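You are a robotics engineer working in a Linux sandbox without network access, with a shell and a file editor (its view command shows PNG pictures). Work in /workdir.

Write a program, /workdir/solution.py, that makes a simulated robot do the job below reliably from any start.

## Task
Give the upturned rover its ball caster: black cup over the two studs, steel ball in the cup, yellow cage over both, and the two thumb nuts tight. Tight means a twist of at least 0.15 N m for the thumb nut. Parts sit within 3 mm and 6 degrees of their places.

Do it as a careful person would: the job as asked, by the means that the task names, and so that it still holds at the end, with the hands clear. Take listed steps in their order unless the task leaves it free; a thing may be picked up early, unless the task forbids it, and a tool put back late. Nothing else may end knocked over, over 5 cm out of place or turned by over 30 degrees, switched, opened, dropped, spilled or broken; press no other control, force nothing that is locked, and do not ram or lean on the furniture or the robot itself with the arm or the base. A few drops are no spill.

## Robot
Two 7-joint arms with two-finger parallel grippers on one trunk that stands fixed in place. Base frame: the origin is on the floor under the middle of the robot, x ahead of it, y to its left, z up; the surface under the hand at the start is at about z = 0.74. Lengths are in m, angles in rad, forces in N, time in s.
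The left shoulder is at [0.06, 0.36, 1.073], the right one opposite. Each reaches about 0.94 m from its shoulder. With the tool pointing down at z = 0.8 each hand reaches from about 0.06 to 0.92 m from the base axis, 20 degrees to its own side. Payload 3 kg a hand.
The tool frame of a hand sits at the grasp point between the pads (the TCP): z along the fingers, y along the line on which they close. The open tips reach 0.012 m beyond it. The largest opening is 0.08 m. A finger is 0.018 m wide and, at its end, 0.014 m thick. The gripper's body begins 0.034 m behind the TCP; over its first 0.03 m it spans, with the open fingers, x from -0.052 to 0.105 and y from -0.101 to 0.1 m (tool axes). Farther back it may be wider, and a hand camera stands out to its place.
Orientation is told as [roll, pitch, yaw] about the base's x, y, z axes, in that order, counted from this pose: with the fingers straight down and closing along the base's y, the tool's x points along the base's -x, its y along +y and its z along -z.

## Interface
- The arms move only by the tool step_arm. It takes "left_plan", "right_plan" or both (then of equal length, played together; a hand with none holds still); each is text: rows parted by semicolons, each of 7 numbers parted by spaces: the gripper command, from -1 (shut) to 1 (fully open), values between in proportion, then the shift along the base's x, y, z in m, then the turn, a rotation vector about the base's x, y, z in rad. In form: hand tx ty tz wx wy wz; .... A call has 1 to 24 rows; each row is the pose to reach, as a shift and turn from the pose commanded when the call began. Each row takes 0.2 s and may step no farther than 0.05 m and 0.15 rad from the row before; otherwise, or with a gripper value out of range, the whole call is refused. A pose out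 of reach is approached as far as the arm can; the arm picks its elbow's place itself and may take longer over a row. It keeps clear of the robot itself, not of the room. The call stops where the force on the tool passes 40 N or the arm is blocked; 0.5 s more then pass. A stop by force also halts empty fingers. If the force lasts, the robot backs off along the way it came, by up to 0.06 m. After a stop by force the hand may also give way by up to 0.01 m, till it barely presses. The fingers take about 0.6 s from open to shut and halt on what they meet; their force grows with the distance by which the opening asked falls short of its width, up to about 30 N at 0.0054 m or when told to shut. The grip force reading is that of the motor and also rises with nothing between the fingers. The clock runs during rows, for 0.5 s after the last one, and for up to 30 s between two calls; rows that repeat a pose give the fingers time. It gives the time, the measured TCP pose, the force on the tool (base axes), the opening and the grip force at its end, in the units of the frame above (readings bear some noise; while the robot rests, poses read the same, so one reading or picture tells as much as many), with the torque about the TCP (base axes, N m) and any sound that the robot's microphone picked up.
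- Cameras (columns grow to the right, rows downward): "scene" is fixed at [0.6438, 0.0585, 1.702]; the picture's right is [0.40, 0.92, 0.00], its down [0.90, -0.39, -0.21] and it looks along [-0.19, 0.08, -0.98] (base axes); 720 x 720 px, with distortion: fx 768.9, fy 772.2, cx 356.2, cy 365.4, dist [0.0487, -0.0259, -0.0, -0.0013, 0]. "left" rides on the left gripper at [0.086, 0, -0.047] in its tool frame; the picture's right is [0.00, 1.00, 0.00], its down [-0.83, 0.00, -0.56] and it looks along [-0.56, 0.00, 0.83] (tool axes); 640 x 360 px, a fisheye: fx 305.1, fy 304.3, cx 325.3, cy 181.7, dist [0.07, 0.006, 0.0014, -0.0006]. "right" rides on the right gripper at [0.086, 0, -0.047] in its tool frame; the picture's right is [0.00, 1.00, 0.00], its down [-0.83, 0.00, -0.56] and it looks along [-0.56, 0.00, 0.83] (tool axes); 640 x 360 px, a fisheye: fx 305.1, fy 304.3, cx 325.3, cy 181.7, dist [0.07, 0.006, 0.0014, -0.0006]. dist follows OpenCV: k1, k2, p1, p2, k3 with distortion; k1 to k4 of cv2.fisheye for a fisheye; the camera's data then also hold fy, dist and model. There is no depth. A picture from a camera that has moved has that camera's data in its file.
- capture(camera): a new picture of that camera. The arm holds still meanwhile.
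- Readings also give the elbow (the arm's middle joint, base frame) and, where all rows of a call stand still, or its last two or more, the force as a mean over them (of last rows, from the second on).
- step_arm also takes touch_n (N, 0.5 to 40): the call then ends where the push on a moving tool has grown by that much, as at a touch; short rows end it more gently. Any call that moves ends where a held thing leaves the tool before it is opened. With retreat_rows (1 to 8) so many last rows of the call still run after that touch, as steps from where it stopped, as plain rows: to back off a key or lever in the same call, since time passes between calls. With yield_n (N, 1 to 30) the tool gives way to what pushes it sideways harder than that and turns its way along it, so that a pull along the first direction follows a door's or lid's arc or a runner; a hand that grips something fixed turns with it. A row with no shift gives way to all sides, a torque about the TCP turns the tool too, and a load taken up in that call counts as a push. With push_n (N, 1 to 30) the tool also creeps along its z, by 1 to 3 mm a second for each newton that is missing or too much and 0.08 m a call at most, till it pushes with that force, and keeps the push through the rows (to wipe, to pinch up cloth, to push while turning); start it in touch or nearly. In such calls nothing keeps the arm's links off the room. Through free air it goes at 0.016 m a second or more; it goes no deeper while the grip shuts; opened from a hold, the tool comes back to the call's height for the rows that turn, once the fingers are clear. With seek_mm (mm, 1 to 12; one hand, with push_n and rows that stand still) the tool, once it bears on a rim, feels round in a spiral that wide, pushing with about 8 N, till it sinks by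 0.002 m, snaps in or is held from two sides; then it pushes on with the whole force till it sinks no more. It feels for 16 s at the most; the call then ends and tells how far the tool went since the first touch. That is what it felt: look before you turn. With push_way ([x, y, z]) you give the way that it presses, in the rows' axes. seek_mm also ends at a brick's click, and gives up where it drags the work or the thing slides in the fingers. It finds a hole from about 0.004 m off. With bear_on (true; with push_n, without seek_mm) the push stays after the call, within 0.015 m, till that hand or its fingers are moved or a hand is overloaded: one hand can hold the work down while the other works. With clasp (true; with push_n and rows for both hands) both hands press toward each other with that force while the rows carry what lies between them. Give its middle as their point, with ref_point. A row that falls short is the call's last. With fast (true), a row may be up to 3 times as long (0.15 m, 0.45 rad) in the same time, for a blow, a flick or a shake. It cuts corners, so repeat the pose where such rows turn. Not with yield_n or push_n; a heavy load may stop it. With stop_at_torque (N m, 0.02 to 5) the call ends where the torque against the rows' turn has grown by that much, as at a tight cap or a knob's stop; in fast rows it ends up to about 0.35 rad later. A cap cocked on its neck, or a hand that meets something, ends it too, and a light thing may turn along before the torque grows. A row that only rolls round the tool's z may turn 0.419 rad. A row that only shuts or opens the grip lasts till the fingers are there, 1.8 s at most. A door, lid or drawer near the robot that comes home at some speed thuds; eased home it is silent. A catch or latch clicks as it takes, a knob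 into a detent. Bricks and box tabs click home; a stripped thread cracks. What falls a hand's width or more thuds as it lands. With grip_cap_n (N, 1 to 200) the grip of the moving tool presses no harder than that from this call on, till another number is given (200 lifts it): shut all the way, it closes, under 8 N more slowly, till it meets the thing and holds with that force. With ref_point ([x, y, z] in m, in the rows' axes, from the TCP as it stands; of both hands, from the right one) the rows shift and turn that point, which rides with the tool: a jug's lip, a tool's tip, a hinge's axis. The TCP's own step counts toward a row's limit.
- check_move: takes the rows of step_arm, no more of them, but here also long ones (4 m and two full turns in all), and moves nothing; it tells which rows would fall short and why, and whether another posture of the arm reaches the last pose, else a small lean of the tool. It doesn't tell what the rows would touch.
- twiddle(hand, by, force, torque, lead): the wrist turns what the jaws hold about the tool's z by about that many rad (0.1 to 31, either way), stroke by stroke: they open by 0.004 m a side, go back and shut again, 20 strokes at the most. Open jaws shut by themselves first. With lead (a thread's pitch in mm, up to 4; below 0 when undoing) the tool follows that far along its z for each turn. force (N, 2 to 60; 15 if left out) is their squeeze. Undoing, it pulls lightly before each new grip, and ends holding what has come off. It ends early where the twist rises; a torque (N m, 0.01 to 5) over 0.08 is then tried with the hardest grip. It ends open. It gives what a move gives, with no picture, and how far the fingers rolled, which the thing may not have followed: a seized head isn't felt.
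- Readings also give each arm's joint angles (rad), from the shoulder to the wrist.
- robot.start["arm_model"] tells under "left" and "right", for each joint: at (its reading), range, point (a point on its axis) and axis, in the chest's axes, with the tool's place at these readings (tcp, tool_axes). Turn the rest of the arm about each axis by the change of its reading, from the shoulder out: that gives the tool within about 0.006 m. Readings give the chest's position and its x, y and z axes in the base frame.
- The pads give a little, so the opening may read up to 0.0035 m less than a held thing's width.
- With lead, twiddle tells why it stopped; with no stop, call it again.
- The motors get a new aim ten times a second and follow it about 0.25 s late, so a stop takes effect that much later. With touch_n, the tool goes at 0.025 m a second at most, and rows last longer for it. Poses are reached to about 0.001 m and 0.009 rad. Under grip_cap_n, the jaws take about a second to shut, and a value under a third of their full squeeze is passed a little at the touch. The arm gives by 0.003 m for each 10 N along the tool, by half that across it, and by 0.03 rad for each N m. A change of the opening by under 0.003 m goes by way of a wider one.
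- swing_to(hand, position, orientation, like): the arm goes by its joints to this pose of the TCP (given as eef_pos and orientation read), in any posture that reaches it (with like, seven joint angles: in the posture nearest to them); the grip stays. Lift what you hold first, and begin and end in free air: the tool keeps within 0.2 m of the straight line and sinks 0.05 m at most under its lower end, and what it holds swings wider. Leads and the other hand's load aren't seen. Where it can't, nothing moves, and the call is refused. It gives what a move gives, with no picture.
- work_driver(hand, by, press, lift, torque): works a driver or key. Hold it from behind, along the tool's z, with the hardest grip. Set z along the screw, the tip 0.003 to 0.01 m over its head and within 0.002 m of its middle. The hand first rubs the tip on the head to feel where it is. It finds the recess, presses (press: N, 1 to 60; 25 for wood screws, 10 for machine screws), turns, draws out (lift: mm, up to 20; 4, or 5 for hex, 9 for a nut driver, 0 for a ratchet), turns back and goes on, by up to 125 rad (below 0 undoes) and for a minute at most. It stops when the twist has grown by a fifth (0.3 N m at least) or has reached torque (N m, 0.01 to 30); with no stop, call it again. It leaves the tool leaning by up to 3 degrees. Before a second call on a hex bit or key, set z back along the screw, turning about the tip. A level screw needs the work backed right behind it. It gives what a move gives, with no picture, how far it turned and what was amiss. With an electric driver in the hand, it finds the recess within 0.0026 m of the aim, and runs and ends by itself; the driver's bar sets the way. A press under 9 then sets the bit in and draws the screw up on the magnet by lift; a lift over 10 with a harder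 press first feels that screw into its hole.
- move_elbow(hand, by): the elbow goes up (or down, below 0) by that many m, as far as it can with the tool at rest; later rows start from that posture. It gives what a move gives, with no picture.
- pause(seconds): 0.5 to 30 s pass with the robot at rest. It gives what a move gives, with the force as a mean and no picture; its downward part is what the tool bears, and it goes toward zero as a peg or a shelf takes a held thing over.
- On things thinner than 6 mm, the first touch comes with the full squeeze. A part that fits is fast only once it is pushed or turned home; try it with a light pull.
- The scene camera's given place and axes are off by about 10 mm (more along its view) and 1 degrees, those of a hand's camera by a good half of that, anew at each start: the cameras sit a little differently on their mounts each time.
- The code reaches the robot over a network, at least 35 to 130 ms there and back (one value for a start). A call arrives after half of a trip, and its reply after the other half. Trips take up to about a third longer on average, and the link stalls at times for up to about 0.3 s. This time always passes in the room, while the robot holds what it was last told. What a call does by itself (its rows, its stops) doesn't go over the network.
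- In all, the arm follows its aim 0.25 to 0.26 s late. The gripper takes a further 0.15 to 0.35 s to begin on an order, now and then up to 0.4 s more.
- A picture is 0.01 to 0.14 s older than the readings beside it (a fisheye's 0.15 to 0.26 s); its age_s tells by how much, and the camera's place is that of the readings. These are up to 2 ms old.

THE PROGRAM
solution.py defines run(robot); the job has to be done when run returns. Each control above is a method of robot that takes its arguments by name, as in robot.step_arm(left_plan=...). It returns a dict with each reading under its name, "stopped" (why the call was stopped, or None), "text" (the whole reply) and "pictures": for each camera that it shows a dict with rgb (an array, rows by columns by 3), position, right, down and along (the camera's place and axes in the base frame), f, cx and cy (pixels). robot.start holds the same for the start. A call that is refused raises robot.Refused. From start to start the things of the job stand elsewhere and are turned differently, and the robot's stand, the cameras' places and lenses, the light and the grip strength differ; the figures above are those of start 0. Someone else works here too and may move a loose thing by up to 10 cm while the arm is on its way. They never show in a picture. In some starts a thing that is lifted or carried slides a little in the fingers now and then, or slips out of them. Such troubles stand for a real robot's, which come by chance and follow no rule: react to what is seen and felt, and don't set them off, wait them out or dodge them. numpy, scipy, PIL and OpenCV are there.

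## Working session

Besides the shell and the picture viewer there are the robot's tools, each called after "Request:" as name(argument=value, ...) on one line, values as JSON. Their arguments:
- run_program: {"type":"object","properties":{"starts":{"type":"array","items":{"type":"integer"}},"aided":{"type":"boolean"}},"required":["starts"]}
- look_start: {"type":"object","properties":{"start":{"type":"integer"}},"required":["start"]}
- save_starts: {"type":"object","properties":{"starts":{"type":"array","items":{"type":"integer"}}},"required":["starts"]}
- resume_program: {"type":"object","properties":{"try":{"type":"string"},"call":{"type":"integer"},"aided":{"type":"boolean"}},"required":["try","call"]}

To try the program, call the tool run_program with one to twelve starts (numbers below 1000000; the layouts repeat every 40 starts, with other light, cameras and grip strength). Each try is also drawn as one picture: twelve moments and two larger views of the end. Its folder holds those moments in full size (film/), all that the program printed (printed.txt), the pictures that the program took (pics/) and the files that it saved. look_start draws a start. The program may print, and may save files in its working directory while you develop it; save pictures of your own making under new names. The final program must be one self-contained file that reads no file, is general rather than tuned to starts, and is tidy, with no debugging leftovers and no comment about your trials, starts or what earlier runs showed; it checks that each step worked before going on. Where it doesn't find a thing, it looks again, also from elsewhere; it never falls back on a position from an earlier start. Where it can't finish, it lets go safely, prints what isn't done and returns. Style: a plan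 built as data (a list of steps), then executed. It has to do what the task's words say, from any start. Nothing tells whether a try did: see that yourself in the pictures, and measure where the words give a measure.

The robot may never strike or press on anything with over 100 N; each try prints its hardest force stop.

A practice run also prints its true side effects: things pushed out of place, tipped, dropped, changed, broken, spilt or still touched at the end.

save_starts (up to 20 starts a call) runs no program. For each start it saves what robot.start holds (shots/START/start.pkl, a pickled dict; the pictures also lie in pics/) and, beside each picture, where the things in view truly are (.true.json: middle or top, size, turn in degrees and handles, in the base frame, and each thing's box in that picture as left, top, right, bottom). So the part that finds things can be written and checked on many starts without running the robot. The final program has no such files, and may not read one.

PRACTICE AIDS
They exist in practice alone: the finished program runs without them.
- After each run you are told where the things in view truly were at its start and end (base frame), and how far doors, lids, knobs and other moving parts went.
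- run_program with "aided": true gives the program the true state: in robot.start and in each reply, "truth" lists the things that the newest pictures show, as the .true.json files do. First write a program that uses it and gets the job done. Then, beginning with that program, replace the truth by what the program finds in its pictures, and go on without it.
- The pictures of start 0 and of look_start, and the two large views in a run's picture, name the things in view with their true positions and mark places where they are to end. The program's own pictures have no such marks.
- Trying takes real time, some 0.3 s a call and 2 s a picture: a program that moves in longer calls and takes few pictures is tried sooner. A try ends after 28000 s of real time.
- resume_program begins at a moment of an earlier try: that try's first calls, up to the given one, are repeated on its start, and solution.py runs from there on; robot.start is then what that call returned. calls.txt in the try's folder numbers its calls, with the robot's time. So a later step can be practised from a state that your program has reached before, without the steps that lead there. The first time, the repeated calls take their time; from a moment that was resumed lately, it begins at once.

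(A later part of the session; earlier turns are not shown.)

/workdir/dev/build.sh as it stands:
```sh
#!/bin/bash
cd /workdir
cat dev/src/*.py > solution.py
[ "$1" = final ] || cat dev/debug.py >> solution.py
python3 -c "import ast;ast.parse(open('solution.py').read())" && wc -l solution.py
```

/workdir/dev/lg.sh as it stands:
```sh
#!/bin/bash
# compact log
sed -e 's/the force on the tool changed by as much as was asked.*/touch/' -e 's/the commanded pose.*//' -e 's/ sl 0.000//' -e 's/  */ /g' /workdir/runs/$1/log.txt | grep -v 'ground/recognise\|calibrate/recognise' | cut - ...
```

Request:
resume_program(try="033_start125", call=398)

```text
start 125: the program ran to its end; ended at 1246 s after 371 calls; force stops 0; side effects: caster nut1 on the floor; picture: runs/034_start125/film.png
truly, at the start (base frame, m): upturned rover middle [0.668, -0.159, 0.787], turned 85.0 degrees; caster cup middle [0.688, 0.25, 0.757], turned -90.0 degrees; steel ball middle [0.691, 0.014, 0.753], turned -169.0 degrees; caster cage middle [0.598, 0.25, 0.763], turned -90.0 degrees; thumb nut middle [0.76, 0.236, 0.746], turned 138.0 degrees; thumb nut middle [0.52, 0.314, 0.746], turned -19.0 degrees; caster parts board middle [0.64, 0.21, 0.745], turned -90.0 degrees; eject button middle [0.791, 0.521, 1.014], slid to -0.0 (shut 0.0, open 0.002); nine-hole beam middle [0.81, -0.31, 0.745], turned -28.0 degrees; model wheel middle [0.844, -0.15, 0.755], turned -58.0 degrees; wheels tray middle [0.87, -0.15, 0.76], turned -90.0 degrees; memory stick middle [0.784, 0.384, 0.744], turned -70.0 degrees; fifteen-hole beam middle [0.828, 0.284, 0.749], turned -88.0 degrees; model wheel middle [0.896, -0.21, 0.755], turned -62.0 degrees; thirty-six-tooth gear middle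 [0.84, -0.39, 0.743], turned -90.0 degrees; forty-tooth gear middle [0.83, 0.129, 0.747], turned -126.0 degrees
truly, at the end (base frame, m): upturned rover middle [0.669, -0.161, 0.787], turned 86.0 degrees; caster cup middle [0.725, -0.165, 0.802], turned 86.0 degrees; steel ball middle [0.725, -0.165, 0.822], turned 142.0 degrees; caster cage middle [0.725, -0.165, 0.814], turned -94.0 degrees; thumb nut middle [0.721, -0.217, 0.808], turned 108.0 degrees; eject button middle [0.791, 0.521, 1.014], slid to -0.0 (shut 0.0, open 0.002)
truly, parts that move: eject button slides from 0 (shut) to 2 (open) mm: -0 at the start, -0 to -0 on the way, -0 at the end; generator crank turns from 0 (shut) to 360 (open) degrees: -0 at the start, -0 to -0 on the way, -0 at the end; main mouse second button slides from 0 (shut) to 1 (open) mm: -0 at the start, -0 to -0 on the way, -0 at the end; main mouse main button slides from 0 (shut) to 1 (open) mm: -0 at the start, -0 to -0 on the way, -0 at the end; main mouse wheel turns from 0 (shut) to 360 (open) degrees: -0 at the start, -0 to -0 on the way, -0 at the end; tower power button slides from 0 (shut) to 2 (open) mm: -0 at the start, -0 to -0 on the way, -0 at the end; generator pinion turns from 0 (shut) to 360 (open) degrees: 0 at the start, 0 to 0 on the way, 0 at the end; kitchen scale tare button slides from 0 (shut) to 2 (open) mm: -0 at the start, -0 to -0 on the way, -0 at the end
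  no nut is to be seen
  no nut is to be seen
  no nut is to be seen
  no nut is to be seen
  no nut is to be seen
  no nut is to be seen
  no nut is to be seen
  no nut is to be seen
Not done: put the second nut on its stud; tighten the second nut
```

```bash
cd /workdir && dev/lg.sh 034_start125 160 | head -12; head -12 runs/034_start125/calls_log.txt | cut -c1-220; ls runs/034_start125/pics | head; ls runs/033_start125/pics | sed -n '/06[0-9]_/p' | head -30
```

```text
== #0 t=0
find the rover and the parts
 fit take_up/calibrate rover ['685r', '690r', '694r', '698r'] sup 0.61 at [ 0.724 -0.1647 0.79 ] yaw 1.499 moved [ 0.3 -0.4 -0. ] mount [ 0.0007 -0.0009 0.0045 
 fit recognise/recognise rover ['705r'] sup 0.85 at [ 0.7242 -0.1648 0.79 ] yaw 1.501 moved [-2.2 -1.4 -0. ]
== #19 t=705.8
put the second nut on its stud
 fit trim_rover/rover_in rover ['710r'] sup 0.54 at [ 0.7253 -0.1647 0.79 ] yaw 1.500 moved [ 1.2 0.2 -0. ]
 fit recognise/recognise rover ['722r'] sup 0.86 at [ 0.7241 -0.1646 0.79 ] yaw 1.501 moved [-1.6 0.6 0. ]
 no nut is to be seen
 fit trim_rover/rover_in rover ['775r'] sup 0.59 at [ 0.7252 -0.165 0.79 ] yaw 1.500 moved [ 1.2 -0.3 -0. ]
 fit recognise/recognise rover ['785r'] sup 0.85 at [ 0.7241 -0.1647 0.79 ] yaw 1.500 moved [-1.6 0.9 -0. ]
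 no nut is to be seen
#1 t=0 capture {'camera': 'scene'} 
#2 t=684.2 step_arm {} right rows=12 p=[0.6917, -0.1599, 0.9836] o=[0.0, 0.4, 0.302] F=[0.2, -0.1, 0.3] T=[-0.01, 0.02, -0.01] w=0.0798 J=[0.15, 0.742, 0.241, 1.169, -0.138, 1.649, 0.079] E=[0.3267, -0.3015, 1.2526] []
#3 t=685.3 pause {'seconds': 0.5} []
#4 t=685.3 capture {'camera': 'right'} 
#5 t=689.0 step_arm {} right rows=9 p=[0.6349, -0.248, 0.9189] o=[-0.002, 0.3, -0.773] F=[-0.6, -0.4, 0.7] T=[0.0, 0.0, -0.02] w=0.0798 J=[0.023, 0.398, 0.117, 1.913, 0.22, 1.033, 0.777] E=[0.258, -0.3471, 1.3337] []
#6 t=690.0 pause {'seconds': 0.5} []
#7 t=690.0 capture {'camera': 'right'} 
#8 t=693.0 step_arm {} right rows=9 p=[0.6544, -0.0492, 0.9596] o=[0.001, 0.302, 0.483] F=[0.6, 0.4, 0.1] T=[0.01, 0.02, -0.02] w=0.0798 J=[0.272, 0.707, 0.297, 1.304, -0.176, 1.461, 0.094] E=[0.3112, -0.2667, 1.2614] []
#9 t=694.1 pause {'seconds': 0.5} []
#10 t=694.1 capture {'camera': 'right'} 
#11 t=697.0 step_arm {} right rows=8 p=[0.5874, -0.1209, 0.9201] o=[-0.002, 0.3, 1.491] F=[0.0, 0.6, 0.4] T=[-0.05, 0.04, 0.03] w=0.0798 J=[0.131, 0.393, 0.387, 1.953, -0.461, 1.045, -0.709] E=[0.2488, -0.3027, 1.3337] [
#12 t=698.0 pause {'seconds': 0.5} []
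448_scene.json
448_scene.png
451_right.json
451_right.png
454_right.json
454_right.png
457_right.json
457_right.png
460_right.json
460_right.png
```

View /workdir/runs/034_start125/film.png

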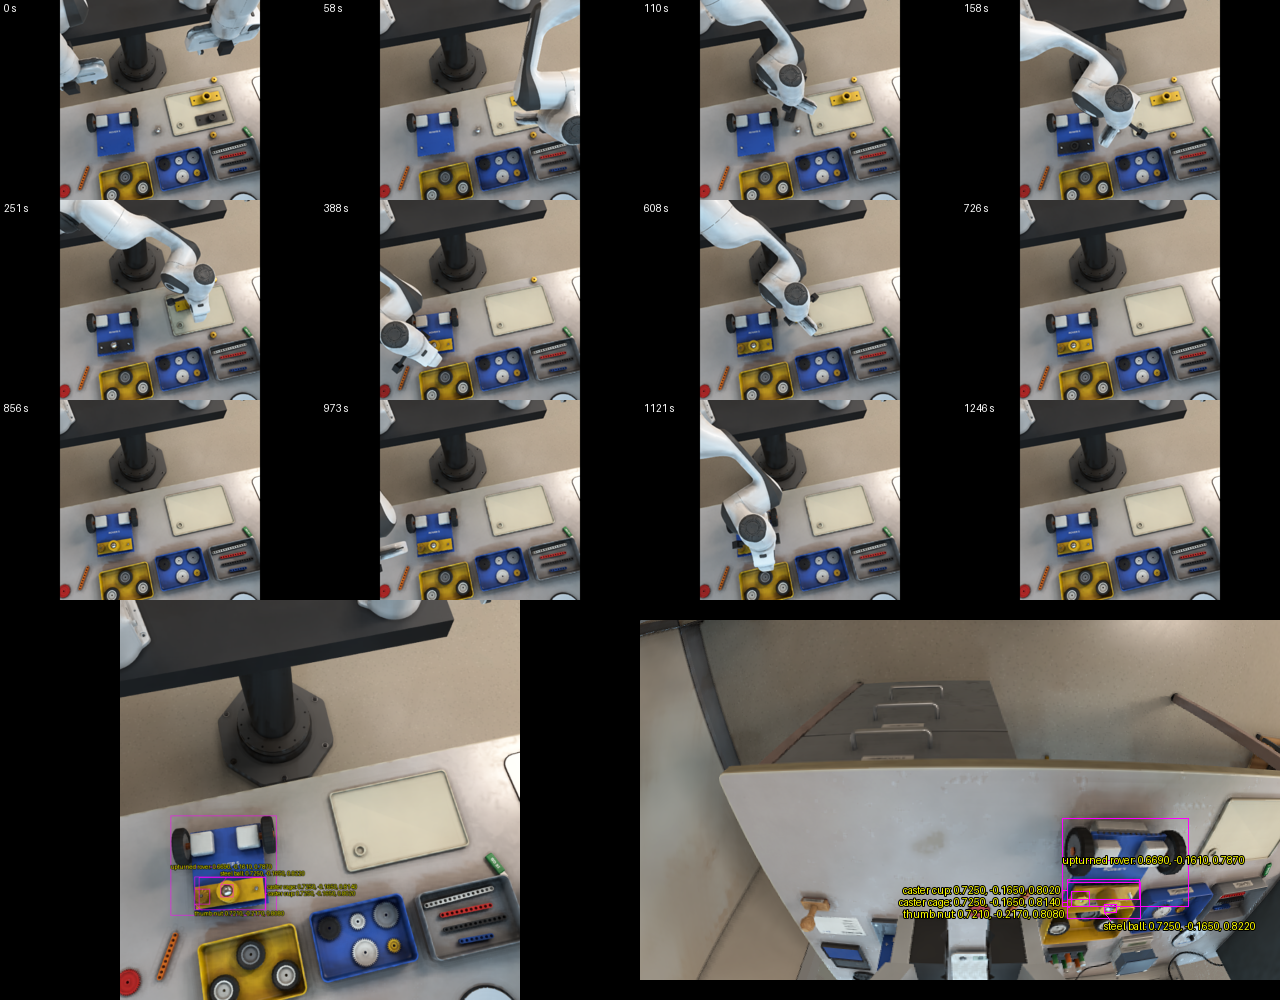

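Request:
resume_program(try="033_start125", call=340)

```text
start 125: the program ran to its end; ended at 917 s after 190 calls; force stops 0; side effects: none; picture: runs/035_start125/film.png
truly, at the start (base frame, m): upturned rover middle [0.668, -0.159, 0.787], turned 85.0 degrees; caster cup middle [0.688, 0.25, 0.757], turned -90.0 degrees; steel ball middle [0.691, 0.014, 0.753], turned -169.0 degrees; caster cage middle [0.598, 0.25, 0.763], turned -90.0 degrees; thumb nut middle [0.76, 0.236, 0.746], turned 138.0 degrees; thumb nut middle [0.52, 0.314, 0.746], turned -19.0 degrees; caster parts board middle [0.64, 0.21, 0.745], turned -90.0 degrees; eject button middle [0.791, 0.521, 1.014], slid to -0.0 (shut 0.0, open 0.002); nine-hole beam middle [0.81, -0.31, 0.745], turned -28.0 degrees; model wheel middle [0.844, -0.15, 0.755], turned -58.0 degrees; wheels tray middle [0.87, -0.15, 0.76], turned -90.0 degrees; memory stick middle [0.784, 0.384, 0.744], turned -70.0 degrees; fifteen-hole beam middle [0.828, 0.284, 0.749], turned -88.0 degrees; model wheel middle [0.896, -0.21, 0.755], turned -62.0 degrees; thirty-six-tooth gear middle [0.84, -0.39, 0.743], turned -90.0 degrees; forty-tooth gear middle [0.83, 0.129, 0.747], turned -126.0 degrees
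truly, at the end (base frame, m): upturned rover middle [0.668, -0.16, 0.787], turned 85.0 degrees; caster cup middle [0.723, -0.165, 0.802], turned 86.0 degrees; steel ball middle [0.723, -0.165, 0.822], turned 141.0 degrees; caster cage middle [0.724, -0.165, 0.814], turned -94.0 degrees; thumb nut middle [0.719, -0.217, 0.808], turned 108.0 degrees; thumb nut middle [0.728, -0.113, 0.808], turned -47.0 degrees; eject button middle [0.791, 0.521, 1.014], slid to -0.0 (shut 0.0, open 0.002)
truly, parts that move: eject button slides from 0 (shut) to 2 (open) mm: -0 at the start, -0 to -0 on the way, -0 at the end; generator crank turns from 0 (shut) to 360 (open) degrees: -0 at the start, -0 to -0 on the way, -0 at the end; main mouse second button slides from 0 (shut) to 1 (open) mm: -0 at the start, -0 to -0 on the way, -0 at the end; main mouse main button slides from 0 (shut) to 1 (open) mm: -0 at the start, -0 to -0 on the way, -0 at the end
  the second nut does not take the thread; turning it over
  the second nut holds against 0.30 N m, 0.0 mm above the cage
The caster is fitted and both nuts are tight.
```

```bash
cd /workdir && dev/lg.sh 035_start125 160 | grep -v "tilted/\|trim_rover\|rover_in" | head -24; grep -n "o=\[-\?1\.[0-9]*, \|swing" runs/035_start125/calls_log.txt | sed -e 's/step_arm//' -e 's/ T=.* w=/ w=/' | cut -c1-230; grep -c slipped runs/033*/log.txt | tr '\n' ' '; for s in 121 124 130; do grep -B1 "slipped" runs/033_start$s/log.txt | cut -c1-140; done
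```

```text
== #0 t=0
find the rover and the parts
 fit take_up/calibrate rover ['592r', '596r', '600r', '604r'] sup 0.59 at [ 0.7241 -0.1643 0.79 ] yaw 1.501 moved [ 0.3 -0.1 0. ] mount [ 0.0007 -0.0013 0.0046 
 fit recognise/recognise rover ['611r'] sup 0.85 at [ 0.7242 -0.1645 0.79 ] yaw 1.502 moved [-1.3 0.8 -0. ]
== #21 t=611.6
put the second nut on its stud
 fit recognise/recognise nut ['625r'] sup 0.71 at [0.6453 0.0192 0.7426] yaw -0.000 moved [-0.8 -0.6 0.1]
 grasp #31 nut right cost 0.7 crowd 0.4 yaw -1.05 lean 0.00 direct True
 fit fetch/pick nut ['625r', '634r'] sup 0.76 at [0.6472 0.0202 0.7399] yaw 0.000 moved [ 1.9 1. -2.7]
 fit measure_grip/fit_in_hand nut ['646r'] sup 0.84 at [ 0.7282 -0.1118 0.8668] yaw 1.502 sl 0.010 moved [ 0.1 1.7 -0.7]
 #48 t=653.2 ["stopped in row 6 (right hand): touch
 set down at [0.7112 0.0202 0.7565]
 #76 t=701.5 ["stopped in row 9 (left hand): touch
 the second nut does not take the thread; turning it over
 fit recognise/recognise nut ['726r'] sup 0.86 at [0.7114 0.0207 0.7405] yaw -0.003 moved [ 0.7 0.3 -2. ]
 grasp #92 nut right cost 0.5 crowd 0.4 yaw 1.57 lean -0.00 direct True
 fit fetch/pick nut ['726r', '734r'] sup 0.88 at [0.7113 0.0208 0.7407] yaw -0.003 moved [-0.2 0. 0.2]
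 fit measure_grip/fit_in_hand nut ['743r'] sup 0.86 at [ 0.7297 -0.1108 0.8636] yaw 1.507 sl 0.013 moved [ 0.2 1.9 -0.8]
 #111 t=752.7 ["stopped in row 6 (right hand): touch
 #112 t=754.1 ["stopped in row 5 (right hand): touch
 #113 t=759.6 ['the right tool went since the first touch: [-0.0013, 0.0, -0.0049]', 'stopped in row 2 (right hand): it sank and bears again, or is held from tw
== #115 t=761.7
tighten the second nut
 #173 t=895.8 ['stopped in row 2 (right hand): the torque grew by the amount asked; 
2:#2 t=584.9 swing_to {'hand': 'right', 'position': [0.38, -0.42, 1.08], 'orientation': [0.0, 0.0, 0.0], 'like': [-0.19, -0.73, 0.0, 2.7, 0.0, 1.17, -0.19]} []
55:#55 t=664.5  {} right rows=17 p=[0.6743, -0.0005, 0.9894] o=[1.578, -0.785, -0.005] F=[-0.3, -0.3, -0.9] w=0.0245 J=[-0.527, 0.981, 1.038, 1.772, 1.173, 0.834, -1.574] E=[0.3439, -0.4431, 1.2148] []
57:#57 t=668.9  {} left rows=13 p=[0.6762, 0.1151, 0.9909] o=[-1.566, 0.786, 0.002] F=[1.7, -0.5, 0.4] w=0.0367 J=[0.037, 0.586, 0.037, 1.833, 1.604, 1.51, -0.063] E=[0.3012, 0.3486, 1.2905] []
59:#59 t=671.6  {} left rows=2 p=[0.6759, 0.05, 0.9896] o=[-1.578, 0.787, -0.005] F=[-0.2, 0.2, 0.3] w=0.0367 J=[0.101, 0.613, 0.096, 1.796, 1.672, 1.414, -0.063] E=[0.3077, 0.3271, 1.2801] []
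61:#61 t=674.2  {} left rows=1 p=[0.6757, 0.0489, 0.9906] o=[-1.566, 0.785, 0.002] F=[0.9, -0.3, 1.1] w=0.0367 J=[0.105, 0.609, 0.096, 1.798, 1.669, 1.405, -0.061] E=[0.3029, 0.3266, 1.2869] []
63:#63 t=676.0  {} left rows=1 p=[0.6748, 0.0492, 0.9905] o=[-1.566, 0.785, 0.003] F=[0.1, -0.2, -0.2] w=0.0367 J=[0.105, 0.606, 0.096, 1.801, 1.669, 1.405, -0.063] E=[0.3056, 0.3264, 1.2855] []
65:#65 t=677.7  {} left rows=1 p=[0.675, 0.0503, 0.9903] o=[-1.578, 0.787, -0.005] F=[0.0, 0.2, -0.5] w=0.0367 J=[0.101, 0.609, 0.098, 1.801, 1.672, 1.414, -0.065] E=[0.3065, 0.3254, 1.2853] []
66:#66 t=679.9  {'touch_n': 4.0} left rows=8 p=[0.6757, 0.0151, 0.9913] o=[-1.578, 0.787, -0.007] F=[0.6, 0.3, 0.2] w=0.0367 J=[0.138, 0.63, 0.126, 1.766, 1.702, 1.36, -0.058] E=[0.3097, 0.3147, 1.2812] []
67:#67 t=681.0  {} left rows=1 p=[0.6749, 0.0148, 0.9905] o=[-1.576, 0.787, -0.007] F=[-3.0, -0.4, -0.6] w=0.0253 J=[0.138, 0.63, 0.126, 1.766, 1.7, 1.36, -0.058] E=[0.3097, 0.3147, 1.2812] []
68:#68 t=682.4  {} right rows=1 p=[0.6738, -0.0004, 0.9901] o=[1.576, -0.785, -0.005] F=[1.2, 0.4, -0.2] w=0.0323 J=[-0.529, 0.979, 1.04, 1.773, 1.175, 0.833, -1.576] E=[0.3436, -0.4447, 1.2166] []
69:#69 t=683.6  {} right rows=1 p=[0.6738, -0.0004, 0.9901] o=[1.576, -0.785, -0.005] F=[-0.5, -0.5, -0.5] w=0.0362 J=[-0.529, 0.979, 1.04, 1.773, 1.175, 0.833, -1.576] E=[0.3436, -0.4447, 1.2166] []
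70:#70 t=684.8  {} right rows=3 p=[0.6719, -0.0992, 0.99] o=[1.576, -0.785, -0.005] F=[-0.1, 0.3, -0.3] w=0.0362 J=[-0.721, 0.904, 1.012, 1.868, 1.114, 0.983, -1.557] E=[0.3132, -0.4895, 1.2336] []
72:#72 t=690.2 swing_to {'hand': 'right', 'position': [0.38, -0.42, 1.08], 'orientation': [0.0, 0.0, 0.0], 'like': [-0.19, -0.73, 0.0, 2.7, 0.0, 1.17, -0.19]} []
82:#82 t=711.8 swing_to {'hand': 'left', 'position': [0.38, 0.42, 1.08], 'orientation': [0.0, 0.0, 0.0], 'like': [-0.19, -0.73, 0.0, 2.7, 0.0, 1.17, -0.19]} []
runs/033_start120/log.txt:0 runs/033_start121/log.txt:1 runs/033_start122/log.txt:0 runs/033_start123/log.txt:0 runs/033_start124/log.txt:1 runs/033_start125/log.txt:3 runs/033_start126/log.txt:0 runs/033_start127/log.txt:0 runs/033_start128/log.txt:0 runs/033_start129/log.txt:0 runs/033_start130/log.txt:1 runs/033_start131/log.txt:0      #63 t=94.3 ['stopped in row 7 (left hand): the held thing left the tool; the commanded pose is now the measured one']
  the cup slipped out
      fit fetch/pick cup ['061l', '070l'] sup 0.87 at [0.6641 0.2186 0.7449] yaw 1.573 sl 0.000 moved [ 0.3 -0.3 -0.1]
  the cup slipped out
     #273 t=498.6 ['stopped in row 4 (right hand): the held thing left the tool; the commanded pose is now the measured one']
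  the nut slipped out
```

```bash
cd /workdir/dev && ./build.sh
```

```text
2161 solution.py
```

Request:
run_program(starts=[132,133,134,135,136,137,138,139,140,141,142,143])

```text
start 132: the program ran to its end; ended at 787 s after 436 calls; force stops 0; side effects: none; picture: runs/036_start132/film.png
truly, at the start (base frame, m): upturned rover middle [0.834, -0.15, 0.787], turned 98.0 degrees; caster cup middle [0.859, 0.225, 0.757], turned -85.0 degrees; steel ball middle [0.729, 0.137, 0.762], turned 15.0 degrees; caster cage middle [0.77, 0.217, 0.763], turned -85.0 degrees; thumb nut middle [0.809, 0.124, 0.751], turned 31.0 degrees; thumb nut middle [0.796, 0.006, 0.746], turned -21.0 degrees
truly, at the end (base frame, m): upturned rover middle [0.82, -0.159, 0.787], turned 96.0 degrees; caster cup middle [0.876, -0.152, 0.802], turned 96.0 degrees; steel ball middle [0.876, -0.152, 0.822], turned -26.0 degrees; caster cage middle [0.876, -0.152, 0.814], turned 96.0 degrees; thumb nut middle [0.87, -0.101, 0.808], turned 58.0 degrees; thumb nut middle [0.881, -0.205, 0.808], turned 4.0 degrees
truly, parts that move: main mouse second button slides from 0 (shut) to 1 (open) mm: -0 at the start, -0 to -0 on the way, -0 at the end; main mouse wheel turns from 0 (shut) to 360 (open) degrees: -0 at the start, -0 to -0 on the way, -0 at the end; generator crank turns from 0 (shut) to 360 (open) degrees: -0 at the start, -0 to -0 on the way, -0 at the end; top drawer slides from 0 (shut) to 380 (open) mm: 0 at the start, 0 to 0 on the way, 0 at the end
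  the first nut holds against 0.35 N m, 0.2 mm above the cage
  the second nut holds against 0.29 N m, -0.0 mm above the cage
The caster is fitted and both nuts are tight.

start 133: the program ran to its end; ended at 676 s after 393 calls; force stops 0; side effects: none; picture: runs/036_start133/film.png
truly, at the start (base frame, m): upturned rover middle [0.725, -0.154, 0.787], turned -92.0 degrees; caster cup middle [0.783, 0.109, 0.757], turned -96.0 degrees; steel ball middle [0.787, 0.031, 0.758], turned 130.0 degrees; caster cage middle [0.694, 0.143, 0.763], turned -90.0 degrees; thumb nut middle [0.688, -0.005, 0.751], turned -118.0 degrees; thumb nut middle [0.606, 0.082, 0.746], turned -153.0 degrees; caster parts board middle [0.736, 0.102, 0.745], turned -90.0 degrees; fifteen-hole beam middle [0.878, 0.234, 0.749], turned -88.0 degrees; eject button middle [0.841, 0.471, 1.014], slid to -0.0 (shut 0.0, open 0.002); forty-tooth gear middle [0.88, 0.079, 0.747], turned -126.0 degrees; memory stick middle [0.834, 0.334, 0.744], turned -70.0 degrees; eleven-hole beam middle [0.906, 0.24, 0.749], turned -91.0 degrees; twenty-four-tooth gear middle [0.88, 0.02, 0.747], turned -50.0 degrees; beams tray middle [0.92, 0.24, 0.76], turned -90.0 degrees; gears tray middle [0.91, 0.02, 0.76], turned -90.0 degrees; thirteen-hole beam middle [0.934, 0.249, 0.749], turned -91.0 degrees
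truly, at the end (base frame, m): upturned rover middle [0.724, -0.154, 0.787], turned -92.0 degrees; caster cup middle [0.668, -0.152, 0.802], turned -92.0 degrees; steel ball middle [0.668, -0.152, 0.822], turned -179.0 degrees; caster cage middle [0.668, -0.152, 0.814], turned -92.0 degrees; thumb nut middle [0.67, -0.1, 0.808], turned -143.0 degrees; thumb nut middle [0.665, -0.203, 0.808], turned 149.0 degrees
truly, parts that move: eject button slides from 0 (shut) to 2 (open) mm: -0 at the start, -0 to -0 on the way, -0 at the end; main mouse second button slides from 0 (shut) to 1 (open) mm: -0 at the start, -0 to -0 on the way, -0 at the end; tower power button slides from 0 (shut) to 2 (open) mm: -0 at the start, -0 to -0 on the way, -0 at the end; main mouse wheel turns from 0 (shut) to 360 (open) degrees: -0 at the start, -0 to -0 on the way, -0 at the end; main mouse main button slides from 0 (shut) to 1 (open) mm: -0 at the start, -0 to -0 on the way, -0 at the end
  the first nut holds against 0.25 N m, 0.0 mm above the cage
  the second nut holds against 0.31 N m, 0.0 mm above the cage
The caster is fitted and both nuts are tight.

start 134: the program ran to its end; ended at 1007 s after 608 calls; force stops 0; side effects: none; picture: runs/036_start134/film.png
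truly, at the start (base frame, m): upturned rover middle [0.793, -0.176, 0.787], turned 4.0 degrees; caster cup middle [0.838, 0.25, 0.757], turned -90.0 degrees; steel ball middle [0.736, -0.019, 0.753], turned -38.0 degrees; caster cage middle [0.757, 0.241, 0.763], turned -90.0 degrees; thumb nut middle [0.854, -0.047, 0.746], turned 48.0 degrees; thumb nut middle [0.668, 0.041, 0.746], turned 36.0 degrees; caster parts board middle [0.79, 0.21, 0.745], turned -90.0 degrees; forty-tooth gear middle [0.98, 0.129, 0.747], turned -126.0 degrees; twenty-four-tooth gear middle [0.98, 0.07, 0.747], turned -50.0 degrees
truly, at the end (base frame, m): upturned rover middle [0.787, -0.188, 0.787], turned 0.0 degrees; caster cup middle [0.788, -0.244, 0.802], turned 1.0 degrees; steel ball middle [0.788, -0.244, 0.822], turned 112.0 degrees; caster cage middle [0.788, -0.244, 0.814], turned -179.0 degrees; thumb nut middle [0.84, -0.244, 0.808], turned 93.0 degrees; thumb nut middle [0.736, -0.244, 0.808], turned 12.0 degrees
truly, parts that move: generator crank turns from 0 (shut) to 360 (open) degrees: -0 at the start, -0 to -0 on the way, -0 at the end; top drawer slides from 0 (shut) to 380 (open) mm: 0 at the start, 0 to 0 on the way, 0 at the end; eject button slides from 0 (shut) to 2 (open) mm: -0 at the start, -0 to -0 on the way, -0 at the end; main mouse second button slides from 0 (shut) to 1 (open) mm: -0 at the start, -0 to -0 on the way, -0 at the end; main mouse wheel turns from 0 (shut) to 360 (open) degrees: -0 at the start, -0 to -0 on the way, -0 at the end; main mouse main button slides from 0 (shut) to 1 (open) mm: -0 at the start, -0 to -0 on the way, -0 at the end; kitchen scale tare button slides from 0 (shut) to 2 (open) mm: -0 at the start, -0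 to -0 on the way, -0 at the end; generator pinion turns from 0 (shut) to 360 (open) degrees: 0 at the start, 0 to 0 on the way, 0 at the end
  the cup is not where it was
  the nut slipped out
  the first nut holds against 0.31 N m, 0.3 mm above the cage
  the nut slipped out
  the second nut does not take the thread; turning it over
  the second nut holds against 0.27 N m, 0.0 mm above the cage
The caster is fitted and both nuts are tight.

start 135: the program ran to its end; ended at 610 s after 342 calls; force stops 0; side effects: none; picture: runs/036_start135/film.png
truly, at the start (base frame, m): upturned rover middle [0.635, -0.131, 0.787], turned 135.0 degrees; caster cup middle [0.688, 0.2, 0.757], turned -90.0 degrees; steel ball middle [0.755, 0.256, 0.753], turned -10.0 degrees; caster cage middle [0.612, 0.147, 0.763], turned -85.0 degrees; thumb nut middle [0.773, 0.209, 0.746], turned -171.0 degrees; thumb nut middle [0.523, 0.155, 0.746], turned 54.0 degrees; eject button middle [0.791, 0.471, 1.014], slid to -0.0 (shut 0.0, open 0.002); caster parts board middle [0.64, 0.16, 0.745], turned -90.0 degrees; programming lead plug middle [0.781, 0.569, 0.968], turned -90.0 degrees; disc tray middle [0.858, 0.532, 1.036], slid to 0.0 (shut 0.0, open 0.14); memory stick middle [0.784, 0.334, 0.744], turned -70.0 degrees; model wheel middle [0.844, -0.2, 0.755], turned -58.0 degrees; thirty-six-tooth gear middle [0.83, -0.039, 0.747], turned -78.0 degrees; fifteen-hole beam middle [0.828, 0.234, 0.749], turned -88.0 degrees
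truly, at the end (base frame, m): upturned rover middle [0.636, -0.132, 0.787], turned 135.0 degrees; caster cup middle [0.675, -0.092, 0.802], turned 136.0 degrees; steel ball middle [0.675, -0.092, 0.822], turned -130.0 degrees; caster cage middle [0.675, -0.092, 0.814], turned 136.0 degrees; thumb nut middle [0.639, -0.056, 0.808], turned 150.0 degrees; thumb nut middle [0.713, -0.129, 0.808], turned 159.0 degrees; main mouse middle [0.666, 0.524, 0.761], turned -48.0 degrees; hard mouse pad middle [0.637, 0.543, 0.741], turned -87.0 degrees
truly, parts that move: eject button slides from 0 (shut) to 2 (open) mm: -0 at the start, -0 to -0 on the way, -0 at the end; disc tray slides from 0 (shut) to 140 (open) mm: 0 at the start, 0 to 0 on the way, 0 at the end; main mouse second button slides from 0 (shut) to 1 (open) mm: -0 at the start, -0 to -0 on the way, -0 at the end; tower power button slides from 0 (shut) to 2 (open) mm: -0 at the start, -0 to -0 on the way, -0 at the end
  the cup slipped out
  the first nut holds against 0.31 N m, 0.1 mm above the cage
  the nut is not where it was
  the second nut holds against 0.28 N m, 0.1 mm above the cage
The caster is fitted and both nuts are tight.

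start 136: the program ran to its end; ended at 785 s after 450 calls; force stops 0; side effects: none; picture: runs/036_start136/film.png
truly, at the start (base frame, m): upturned rover middle [0.632, -0.167, 0.787], turned 100.0 degrees; caster cup middle [0.755, 0.224, 0.752], turned 87.0 degrees; steel ball middle [0.504, 0.207, 0.753], turned -43.0 degrees; caster cage middle [0.651, 0.233, 0.763], turned 4.0 degrees; thumb nut middle [0.588, -0.013, 0.746], turned 121.0 degrees; thumb nut middle [0.652, -0.006, 0.746], turned -101.0 degrees; caster parts board middle [0.64, 0.21, 0.745], turned -90.0 degrees
truly, at the end (base frame, m): upturned rover middle [0.631, -0.174, 0.787], turned 99.0 degrees; caster cup middle [0.687, -0.164, 0.802], turned 100.0 degrees; steel ball middle [0.687, -0.164, 0.822], turned 26.0 degrees; caster cage middle [0.686, -0.164, 0.814], turned 100.0 degrees; thumb nut middle [0.678, -0.114, 0.808], turned 114.0 degrees; thumb nut middle [0.695, -0.216, 0.808], turned -35.0 degrees
truly, parts that move: eject button slides from 0 (shut) to 2 (open) mm: -0 at the start, -0 to -0 on the way, -0 at the end; generator crank turns from 0 (shut) to 360 (open) degrees: -0 at the start, -0 to -0 on the way, -0 at the end; main mouse second button slides from 0 (shut) to 1 (open) mm: -0 at the start, -0 to -0 on the way, -0 at the end; main mouse wheel turns from 0 (shut) to 360 (open) degrees: -0 at the start, -0 to -0 on the way, -0 at the end; main mouse main button slides from 0 (shut) to 1 (open) mm: -0 at the start, -0 to -0 on the way, -0 at the end
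  the cage is not where it was
  the first nut holds against 0.19 N m, 0.2 mm above the cage
  the second nut holds against 0.19 N m, -0.1 mm above the cage
The caster is fitted and both nuts are tight.

start 137: the program ran to its end; ended at 693 s after 376 calls; force stops 0; side effects: none; picture: runs/036_start137/film.png
truly, at the start (base frame, m): upturned rover middle [0.691, -0.193, 0.787], turned -76.0 degrees; caster cup middle [0.714, 0.279, 0.757], turned -93.0 degrees; steel ball middle [0.596, 0.189, 0.758], turned 175.0 degrees; caster cage middle [0.624, 0.284, 0.763], turned -93.0 degrees; thumb nut middle [0.642, 0.062, 0.746], turned -101.0 degrees; thumb nut middle [0.716, -0.003, 0.746], turned -158.0 degrees; caster parts board middle [0.664, 0.242, 0.745], turned -93.0 degrees; eject button middle [0.841, 0.521, 1.014], slid to -0.0 (shut 0.0, open 0.002); memory stick middle [0.834, 0.384, 0.744], turned -70.0 degrees; fifteen-hole beam middle [0.878, 0.284, 0.749], turned -88.0 degrees; programming lead plug middle [0.832, 0.619, 0.968], turned -90.0 degrees; eleven-hole beam middle [0.906, 0.29, 0.749], turned -91.0 degrees; disc tray middle [0.908, 0.582, 1.036], slid to 0.0 (shut 0.0, open 0.14); forty-tooth gear middle [0.88, 0.129, 0.747], turned -126.0 degrees; beams tray middle [0.92, 0.29, 0.76], turned -90.0 degrees; tower power button middle [0.841, 0.58, 0.854], slid to -0.0 (shut 0.0, open 0.002)
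truly, at the end (base frame, m): upturned rover middle [0.687, -0.193, 0.787], turned -76.0 degrees; caster cup middle [0.633, -0.207, 0.802], turned -76.0 degrees; steel ball middle [0.633, -0.207, 0.822], turned 173.0 degrees; caster cage middle [0.633, -0.207, 0.814], turned 104.0 degrees; thumb nut middle [0.645, -0.257, 0.808], turned -145.0 degrees; thumb nut middle [0.621, -0.156, 0.808], turned 180.0 degrees
truly, parts that move: eject button slides from 0 (shut) to 2 (open) mm: -0 at the start, -0 to -0 on the way, -0 at the end; disc tray slides from 0 (shut) to 140 (open) mm: 0 at the start, 0 to 0 on the way, 0 at the end; tower power button slides from 0 (shut) to 2 (open) mm: -0 at the start, -0 to -0 on the way, -0 at the end; generator crank turns from 0 (shut) to 360 (open) degrees: -0 at the start, -0 to -0 on the way, -0 at the end; top drawer slides from 0 (shut) to 380 (open) mm: 0 at the start, 0 to 0 on the way, 0 at the end; main mouse second button slides from 0 (shut) to 1 (open) mm: -0 at the start, -0 to -0 on the way, -0 at the end; main mouse wheel turns from 0 (shut) to 360 (open) degrees: -0 at the start, -0 to -0 on the way, -0 at the end; main mouse main button slides from 0 (shut) to 1 (open) mm: -0 at the start, -0 to -0 on the way, -0 at the end
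  the first nut holds against 0.30 N m, 0.2 mm above the cage
  the second nut holds against 0.45 N m, -0.1 mm above the cage
The caster is fitted and both nuts are tight.

start 138: the program ran to its end; ended at 588 s after 317 calls; force stops 0; side effects: none; picture: runs/036_start138/film.png
truly, at the start (base frame, m): upturned rover middle [0.582, -0.136, 0.787], turned -157.0 degrees; caster cup middle [0.646, 0.201, 0.757], turned -91.0 degrees; steel ball middle [0.671, 0.094, 0.758], turned 148.0 degrees; caster cage middle [0.556, 0.203, 0.763], turned -91.0 degrees; thumb nut middle [0.472, 0.09, 0.746], turned 134.0 degrees; thumb nut middle [0.472, 0.281, 0.746], turned 8.0 degrees; caster parts board middle [0.598, 0.162, 0.745], turned -91.0 degrees; eject button middle [0.741, 0.471, 1.014], slid to -0.0 (shut 0.0, open 0.002); memory stick middle [0.734, 0.334, 0.744], turned -70.0 degrees; fifteen-hole beam middle [0.778, 0.234, 0.749], turned -88.0 degrees; forty-tooth gear middle [0.78, 0.079, 0.747], turned -126.0 degrees; eleven-hole beam middle [0.806, 0.24, 0.749], turned -91.0 degrees; beams tray middle [0.82, 0.24, 0.76], turned -90.0 degrees; twenty-four-tooth gear middle [0.78, 0.02, 0.747], turned -50.0 degrees; thirteen-hole beam middle [0.834, 0.249, 0.749], turned -91.0 degrees; gears tray middle [0.81, 0.02, 0.76], turned -90.0 degrees
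truly, at the end (base frame, m): upturned rover middle [0.585, -0.133, 0.787], turned -158.0 degrees; caster cup middle [0.564, -0.082, 0.802], turned 22.0 degrees; steel ball middle [0.564, -0.082, 0.822], turned -9.0 degrees; caster cage middle [0.564, -0.082, 0.814], turned -158.0 degrees; thumb nut middle [0.612, -0.062, 0.808], turned -46.0 degrees; thumb nut middle [0.516, -0.101, 0.808], turned -176.0 degrees; main mouse middle [0.616, 0.524, 0.761], turned -48.0 degrees; hard mouse pad middle [0.587, 0.543, 0.741], turned -87.0 degrees; main mouse second button middle [0.646, 0.531, 0.767], slid to -0.0 (shut 0.0, open 0.001); tower power button middle [0.741, 0.53, 0.854], slid to -0.0 (shut 0.0, open 0.002)
truly, parts that move: eject button slides from 0 (shut) to 2 (open) mm: -0 at the start, -0 to -0 on the way, -0 at the end; main mouse main button slides from 0 (shut) to 1 (open) mm: -0 at the start, -0 to -0 on the way, -0 at the end; main mouse wheel turns from 0 (shut) to 360 (open) degrees: -0 at the start, -0 to -0 on the way, -0 at the end; main mouse second button slides from 0 (shut) to 1 (open) mm: -0 at the start, -0 to -0 on the way, -0 at the end; tower power button slides from 0 (shut) to 2 (open) mm: -0 at the start, -0 to -0 on the way, -0 at the end; disc tray slides from 0 (shut) to 140 (open) mm: 0 at the start, 0 to 0 on the way, 0 at the end
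  the first nut holds against 0.42 N m, -0.1 mm above the cage
  the second nut holds against 0.25 N m, 0.0 mm above the cage
The caster is fitted and both nuts are tight.

start 139: the program ran to its end; ended at 537 s after 302 calls; force stops 0; side effects: none; picture: runs/036_start139/film.png
truly, at the start (base frame, m): upturned rover middle [0.698, -0.017, 0.787], turned 151.0 degrees; caster cup middle [0.704, 0.307, 0.757], turned -54.0 degrees; steel ball middle [0.807, 0.317, 0.753], turned -75.0 degrees; caster cage middle [0.574, 0.252, 0.758], turned 92.0 degrees; thumb nut middle [0.701, 0.177, 0.751], turned -123.0 degrees; thumb nut middle [0.76, 0.197, 0.751], turned 13.0 degrees; caster parts board middle [0.69, 0.26, 0.745], turned -90.0 degrees
truly, at the end (base frame, m): upturned rover middle [0.694, -0.01, 0.787], turned 152.0 degrees; caster cup middle [0.719, 0.04, 0.802], turned -28.0 degrees; steel ball middle [0.719, 0.04, 0.822], turned 152.0 degrees; caster cage middle [0.719, 0.039, 0.814], turned 152.0 degrees; thumb nut middle [0.766, 0.015, 0.808], turned -111.0 degrees; thumb nut middle [0.674, 0.063, 0.808], turned 56.0 degrees
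truly, parts that move: main mouse second button slides from 0 (shut) to 1 (open) mm: -0 at the start, -0 to -0 on the way, -0 at the end; main mouse wheel turns from 0 (shut) to 360 (open) degrees: -0 at the start, -0 to -0 on the way, -0 at the end; main mouse main button slides from 0 (shut) to 1 (open) mm: -0 at the start, -0 to -0 on the way, -0 at the end
  the first nut holds against 0.30 N m, 0.1 mm above the cage
  the second nut holds against 0.28 N m, -0.2 mm above the cage
The caster is fitted and both nuts are tight.

start 140: the program ran to its end; ended at 1115 s after 643 calls; force stops 0; side effects: none; picture: runs/036_start140/film.png
truly, at the start (base frame, m): upturned rover middle [0.778, -0.176, 0.787], turned -80.0 degrees; caster cup middle [0.817, 0.163, 0.757], turned -84.0 degrees; steel ball middle [0.638, 0.135, 0.753], turned -71.0 degrees; caster cage middle [0.723, 0.178, 0.763], turned -84.0 degrees; thumb nut middle [0.638, -0.103, 0.746], turned 85.0 degrees; thumb nut middle [0.623, 0.209, 0.746], turned 164.0 degrees; caster parts board middle [0.774, 0.118, 0.745], turned -84.0 degrees; memory stick middle [0.884, 0.334, 0.744], turned -70.0 degrees; main mouse middle [0.766, 0.524, 0.761], turned -48.0 degrees
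truly, at the end (base frame, m): upturned rover middle [0.775, -0.175, 0.787], turned -82.0 degrees; caster cup middle [0.719, -0.184, 0.802], turned -82.0 degrees; steel ball middle [0.719, -0.184, 0.822], turned -153.0 degrees; caster cage middle [0.72, -0.184, 0.814], turned -82.0 degrees; thumb nut middle [0.712, -0.132, 0.808], turned -147.0 degrees; thumb nut middle [0.727, -0.235, 0.808], turned 139.0 degrees
truly, parts that move: main mouse second button slides from 0 (shut) to 1 (open) mm: -0 at the start, -0 to -0 on the way, -0 at the end; main mouse wheel turns from 0 (shut) to 360 (open) degrees: -0 at the start, -0 to -0 on the way, -0 at the end; main mouse main button slides from 0 (shut) to 1 (open) mm: -0 at the start, -0 to -0 on the way, -0 at the end; top drawer slides from 0 (shut) to 380 (open) mm: 0 at the start, 0 to 0 on the way, 0 at the end; tower power button slides from 0 (shut) to 2 (open) mm: -0 at the start, -0 to -0 on the way, -0 at the end; eject button slides from 0 (shut) to 2 (open) mm: -0 at the start, -0 to -0 on the way, -0 at the end; disc tray slides from 0 (shut) to 140 (open) mm: 0 at the start, 0 to 0 on the way, 0 at the end
  the cup slipped out
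  no ball is to be seen
  no ball is to be seen
  no ball is to be seen
  no ball is to be seen
  the cage slipped out
  the first nut holds against 0.26 N m, -0.1 mm above the cage
  the second nut holds against 0.27 N m, 0.0 mm above the cage
The caster is fitted and both nuts are tight.

start 141: the program ran to its end; ended at 667 s after 383 calls; force stops 0; side effects: none; picture: runs/036_start141/film.png
truly, at the start (base frame, m): upturned rover middle [0.634, -0.087, 0.787], turned -89.0 degrees; caster cup middle [0.567, 0.294, 0.757], turned -29.0 degrees; steel ball middle [0.545, 0.137, 0.758], turned 108.0 degrees; caster cage middle [0.713, 0.25, 0.758], turned -88.0 degrees; thumb nut middle [0.499, -0.058, 0.746], turned -93.0 degrees; thumb nut middle [0.627, 0.186, 0.751], turned 61.0 degrees; caster parts board middle [0.573, 0.225, 0.745], turned -88.0 degrees; forty-tooth gear middle [0.78, 0.129, 0.747], turned -126.0 degrees; fifteen-hole beam middle [0.778, 0.284, 0.749], turned -88.0 degrees; twenty-four-tooth gear middle [0.78, 0.07, 0.747], turned -50.0 degrees; gears tray middle [0.81, 0.07, 0.76], turned -90.0 degrees; eleven-hole beam middle [0.806, 0.29, 0.749], turned -91.0 degrees; thirty-six-tooth gear middle [0.78, 0.011, 0.747], turned -78.0 degrees; memory stick middle [0.734, 0.384, 0.744], turned -70.0 degrees; beams tray middle [0.82, 0.29, 0.76], turned -90.0 degrees; twenty-tooth gear middle [0.84, 0.129, 0.747], turned -111.0 degrees
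truly, at the end (base frame, m): upturned rover middle [0.634, -0.087, 0.787], turned -89.0 degrees; caster cup middle [0.577, -0.087, 0.802], turned -89.0 degrees; steel ball middle [0.545, 0.137, 0.758], turned 108.0 degrees; caster cage middle [0.713, 0.25, 0.758], turned -88.0 degrees; thumb nut middle [0.499, -0.058, 0.746], turned -93.0 degrees; thumb nut middle [0.627, 0.186, 0.751], turned 61.0 degrees; main mouse middle [0.616, 0.574, 0.761], turned -48.0 degrees; hard mouse pad middle [0.587, 0.593, 0.741], turned -87.0 degrees; caster parts board middle [0.573, 0.225, 0.745], turned -88.0 degrees; main mouse main button middle [0.627, 0.603, 0.767], slid to -0.0 (shut 0.0, open 0.001); main mouse wheel middle [0.637, 0.593, 0.767], turned to -0.0 degrees (shut 0.0, open 360.0); main mouse second button middle [0.646, 0.581, 0.767], slid to -0.0 (shut 0.0, open 0.001)
truly, parts that move: eject button slides from 0 (shut) to 2 (open) mm: -0 at the start, -0 to -0 on the way, -0 at the end; main mouse main button slides from 0 (shut) to 1 (open) mm: -0 at the start, -0 to -0 on the way, -0 at the end; main mouse wheel turns from 0 (shut) to 360 (open) degrees: -0 at the start, -0 to -0 on the way, -0 at the end; main mouse second button slides from 0 (shut) to 1 (open) mm: -0 at the start, -0 to -0 on the way, -0 at the end; tower power button slides from 0 (shut) to 2 (open) mm: -0 at the start, -0 to -0 on the way, -0 at the end; charger lid turns from 0 (shut) to 110 (open) degrees: -0 at the start, -0 to -0 on the way, -0 at the end
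  the ball is not where it was
  the ball is not where it was
  the ball is not where it was
  no ball is to be seen
  the ball is not where it was
  no ball is to be seen
  the hand touched something beside the ball; choosing another grasp
  the ball is not where it was
  the ball is not where it was
Not done: put the ball in the cup; put the cage over both; put the first nut on its stud; tighten the first nut; put the second nut on its stud; tighten the second nut

start 142: the program ran to its end; ended at 607 s after 348 calls; force stops 0; side effects: none; picture: runs/036_start142/film.png
truly, at the start (base frame, m): upturned rover middle [0.602, -0.112, 0.787], turned -13.0 degrees; caster cup middle [0.65, 0.27, 0.757], turned -90.0 degrees; steel ball middle [0.702, 0.059, 0.753], turned -97.0 degrees; caster cage middle [0.548, 0.25, 0.763], turned -90.0 degrees; thumb nut middle [0.468, 0.136, 0.746], turned 158.0 degrees; thumb nut middle [0.494, 0.359, 0.746], turned -53.0 degrees; caster parts board middle [0.59, 0.21, 0.745], turned -90.0 degrees; memory stick middle [0.734, 0.384, 0.744], turned -70.0 degrees; fifteen-hole beam middle [0.778, 0.284, 0.749], turned -88.0 degrees; eleven-hole beam middle [0.806, 0.29, 0.749], turned -91.0 degrees; forty-tooth gear middle [0.78, 0.129, 0.747], turned -126.0 degrees; beams tray middle [0.82, 0.29, 0.76], turned -90.0 degrees; main mouse middle [0.616, 0.574, 0.761], turned -48.0 degrees; thirteen-hole beam middle [0.834, 0.299, 0.749], turned -91.0 degrees; twenty-four-tooth gear middle [0.78, 0.07, 0.747], turned -50.0 degrees; nine-hole beam middle [0.76, -0.31, 0.745], turned -28.0 degrees
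truly, at the end (base frame, m): upturned rover middle [0.599, -0.113, 0.787], turned -24.0 degrees; caster cup middle [0.576, -0.164, 0.802], turned -23.0 degrees; steel ball middle [0.576, -0.164, 0.822], turned -60.0 degrees; caster cage middle [0.576, -0.163, 0.814], turned -24.0 degrees; thumb nut middle [0.529, -0.142, 0.808], turned 118.0 degrees; thumb nut middle [0.623, -0.185, 0.808], turned -40.0 degrees; main mouse middle [0.616, 0.574, 0.761], turned -48.0 degrees; hard mouse pad middle [0.587, 0.593, 0.741], turned -87.0 degrees; main mouse second button middle [0.646, 0.581, 0.767], slid to -0.0 (shut 0.0, open 0.001); caster parts board middle [0.59, 0.21, 0.745], turned -90.0 degrees
truly, parts that move: main mouse main button slides from 0 (shut) to 1 (open) mm: -0 at the start, -0 to -0 on the way, -0 at the end; main mouse wheel turns from 0 (shut) to 360 (open) degrees: -0 at the start, -0 to -0 on the way, -0 at the end; main mouse second button slides from 0 (shut) to 1 (open) mm: -0 at the start, -0 to -0 on the way, -0 at the end; tower power button slides from 0 (shut) to 2 (open) mm: -0 at the start, -0 to -0 on the way, -0 at the end
  the first nut holds against 0.27 N m, 0.0 mm above the cage
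  the second nut holds against 0.22 N m, 0.1 mm above the cage
The caster is fitted and both nuts are tight.

start 143: the program ran to its end; ended at 782 s after 451 calls; force stops 1, the hardest at 40 N; side effects: none; picture: runs/036_start143/film.png
truly, at the start (base frame, m): upturned rover middle [0.675, -0.081, 0.787], turned 78.0 degrees; caster cup middle [0.759, 0.35, 0.752], turned -93.0 degrees; steel ball middle [0.756, 0.162, 0.753], turned -66.0 degrees; caster cage middle [0.666, 0.32, 0.763], turned 107.0 degrees; thumb nut middle [0.592, 0.374, 0.751], turned -123.0 degrees; thumb nut middle [0.534, 0.284, 0.746], turned 11.0 degrees; eject button middle [0.791, 0.571, 1.014], slid to -0.0 (shut 0.0, open 0.002); caster parts board middle [0.64, 0.26, 0.745], turned -90.0 degrees; fifteen-hole beam middle [0.828, 0.334, 0.749], turned -88.0 degrees; memory stick middle [0.784, 0.434, 0.744], turned -71.0 degrees; eleven-hole beam middle [0.856, 0.34, 0.749], turned -91.0 degrees; disc tray middle [0.858, 0.632, 1.036], slid to 0.0 (shut 0.0, open 0.14); forty-tooth gear middle [0.83, 0.179, 0.747], turned -126.0 degrees; beams tray middle [0.87, 0.34, 0.76], turned -90.0 degrees; model wheel middle [0.844, -0.1, 0.755], turned -58.0 degrees; programming lead plug middle [0.782, 0.669, 0.968], turned -90.0 degrees
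truly, at the end (base frame, m): upturned rover middle [0.674, -0.083, 0.787], turned 76.0 degrees; caster cup middle [0.729, -0.096, 0.802], turned -104.0 degrees; steel ball middle [0.729, -0.096, 0.822], turned -20.0 degrees; caster cage middle [0.729, -0.096, 0.814], turned 76.0 degrees; thumb nut middle [0.742, -0.046, 0.808], turned 17.0 degrees; thumb nut middle [0.716, -0.147, 0.808], turned -38.0 degrees
truly, parts that move: eject button slides from 0 (shut) to 2 (open) mm: -0 at the start, -0 to -0 on the way, -0 at the end; disc tray slides from 0 (shut) to 140 (open) mm: 0 at the start, 0 to 0 on the way, 0 at the end; main mouse second button slides from 0 (shut) to 1 (open) mm: -0 at the start, -0 to -0 on the way, -0 at the end; main mouse wheel turns from 0 (shut) to 360 (open) degrees: -0 at the start, -0 to -0 on the way, -0 at the end; main mouse main button slides from 0 (shut) to 1 (open) mm: -0 at the start, -0 to -0 on the way, -0 at the end; tower power button slides from 0 (shut) to 2 (open) mm: -0 at the start, -0 to -0 on the way, -0 at the end
  the cage is not where it was
  the first nut holds against 0.27 N m, 0.2 mm above the cage
  the second nut holds against 0.43 N m, 0.0 mm above the cage
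The caster is fitted and both nuts are tight.
```

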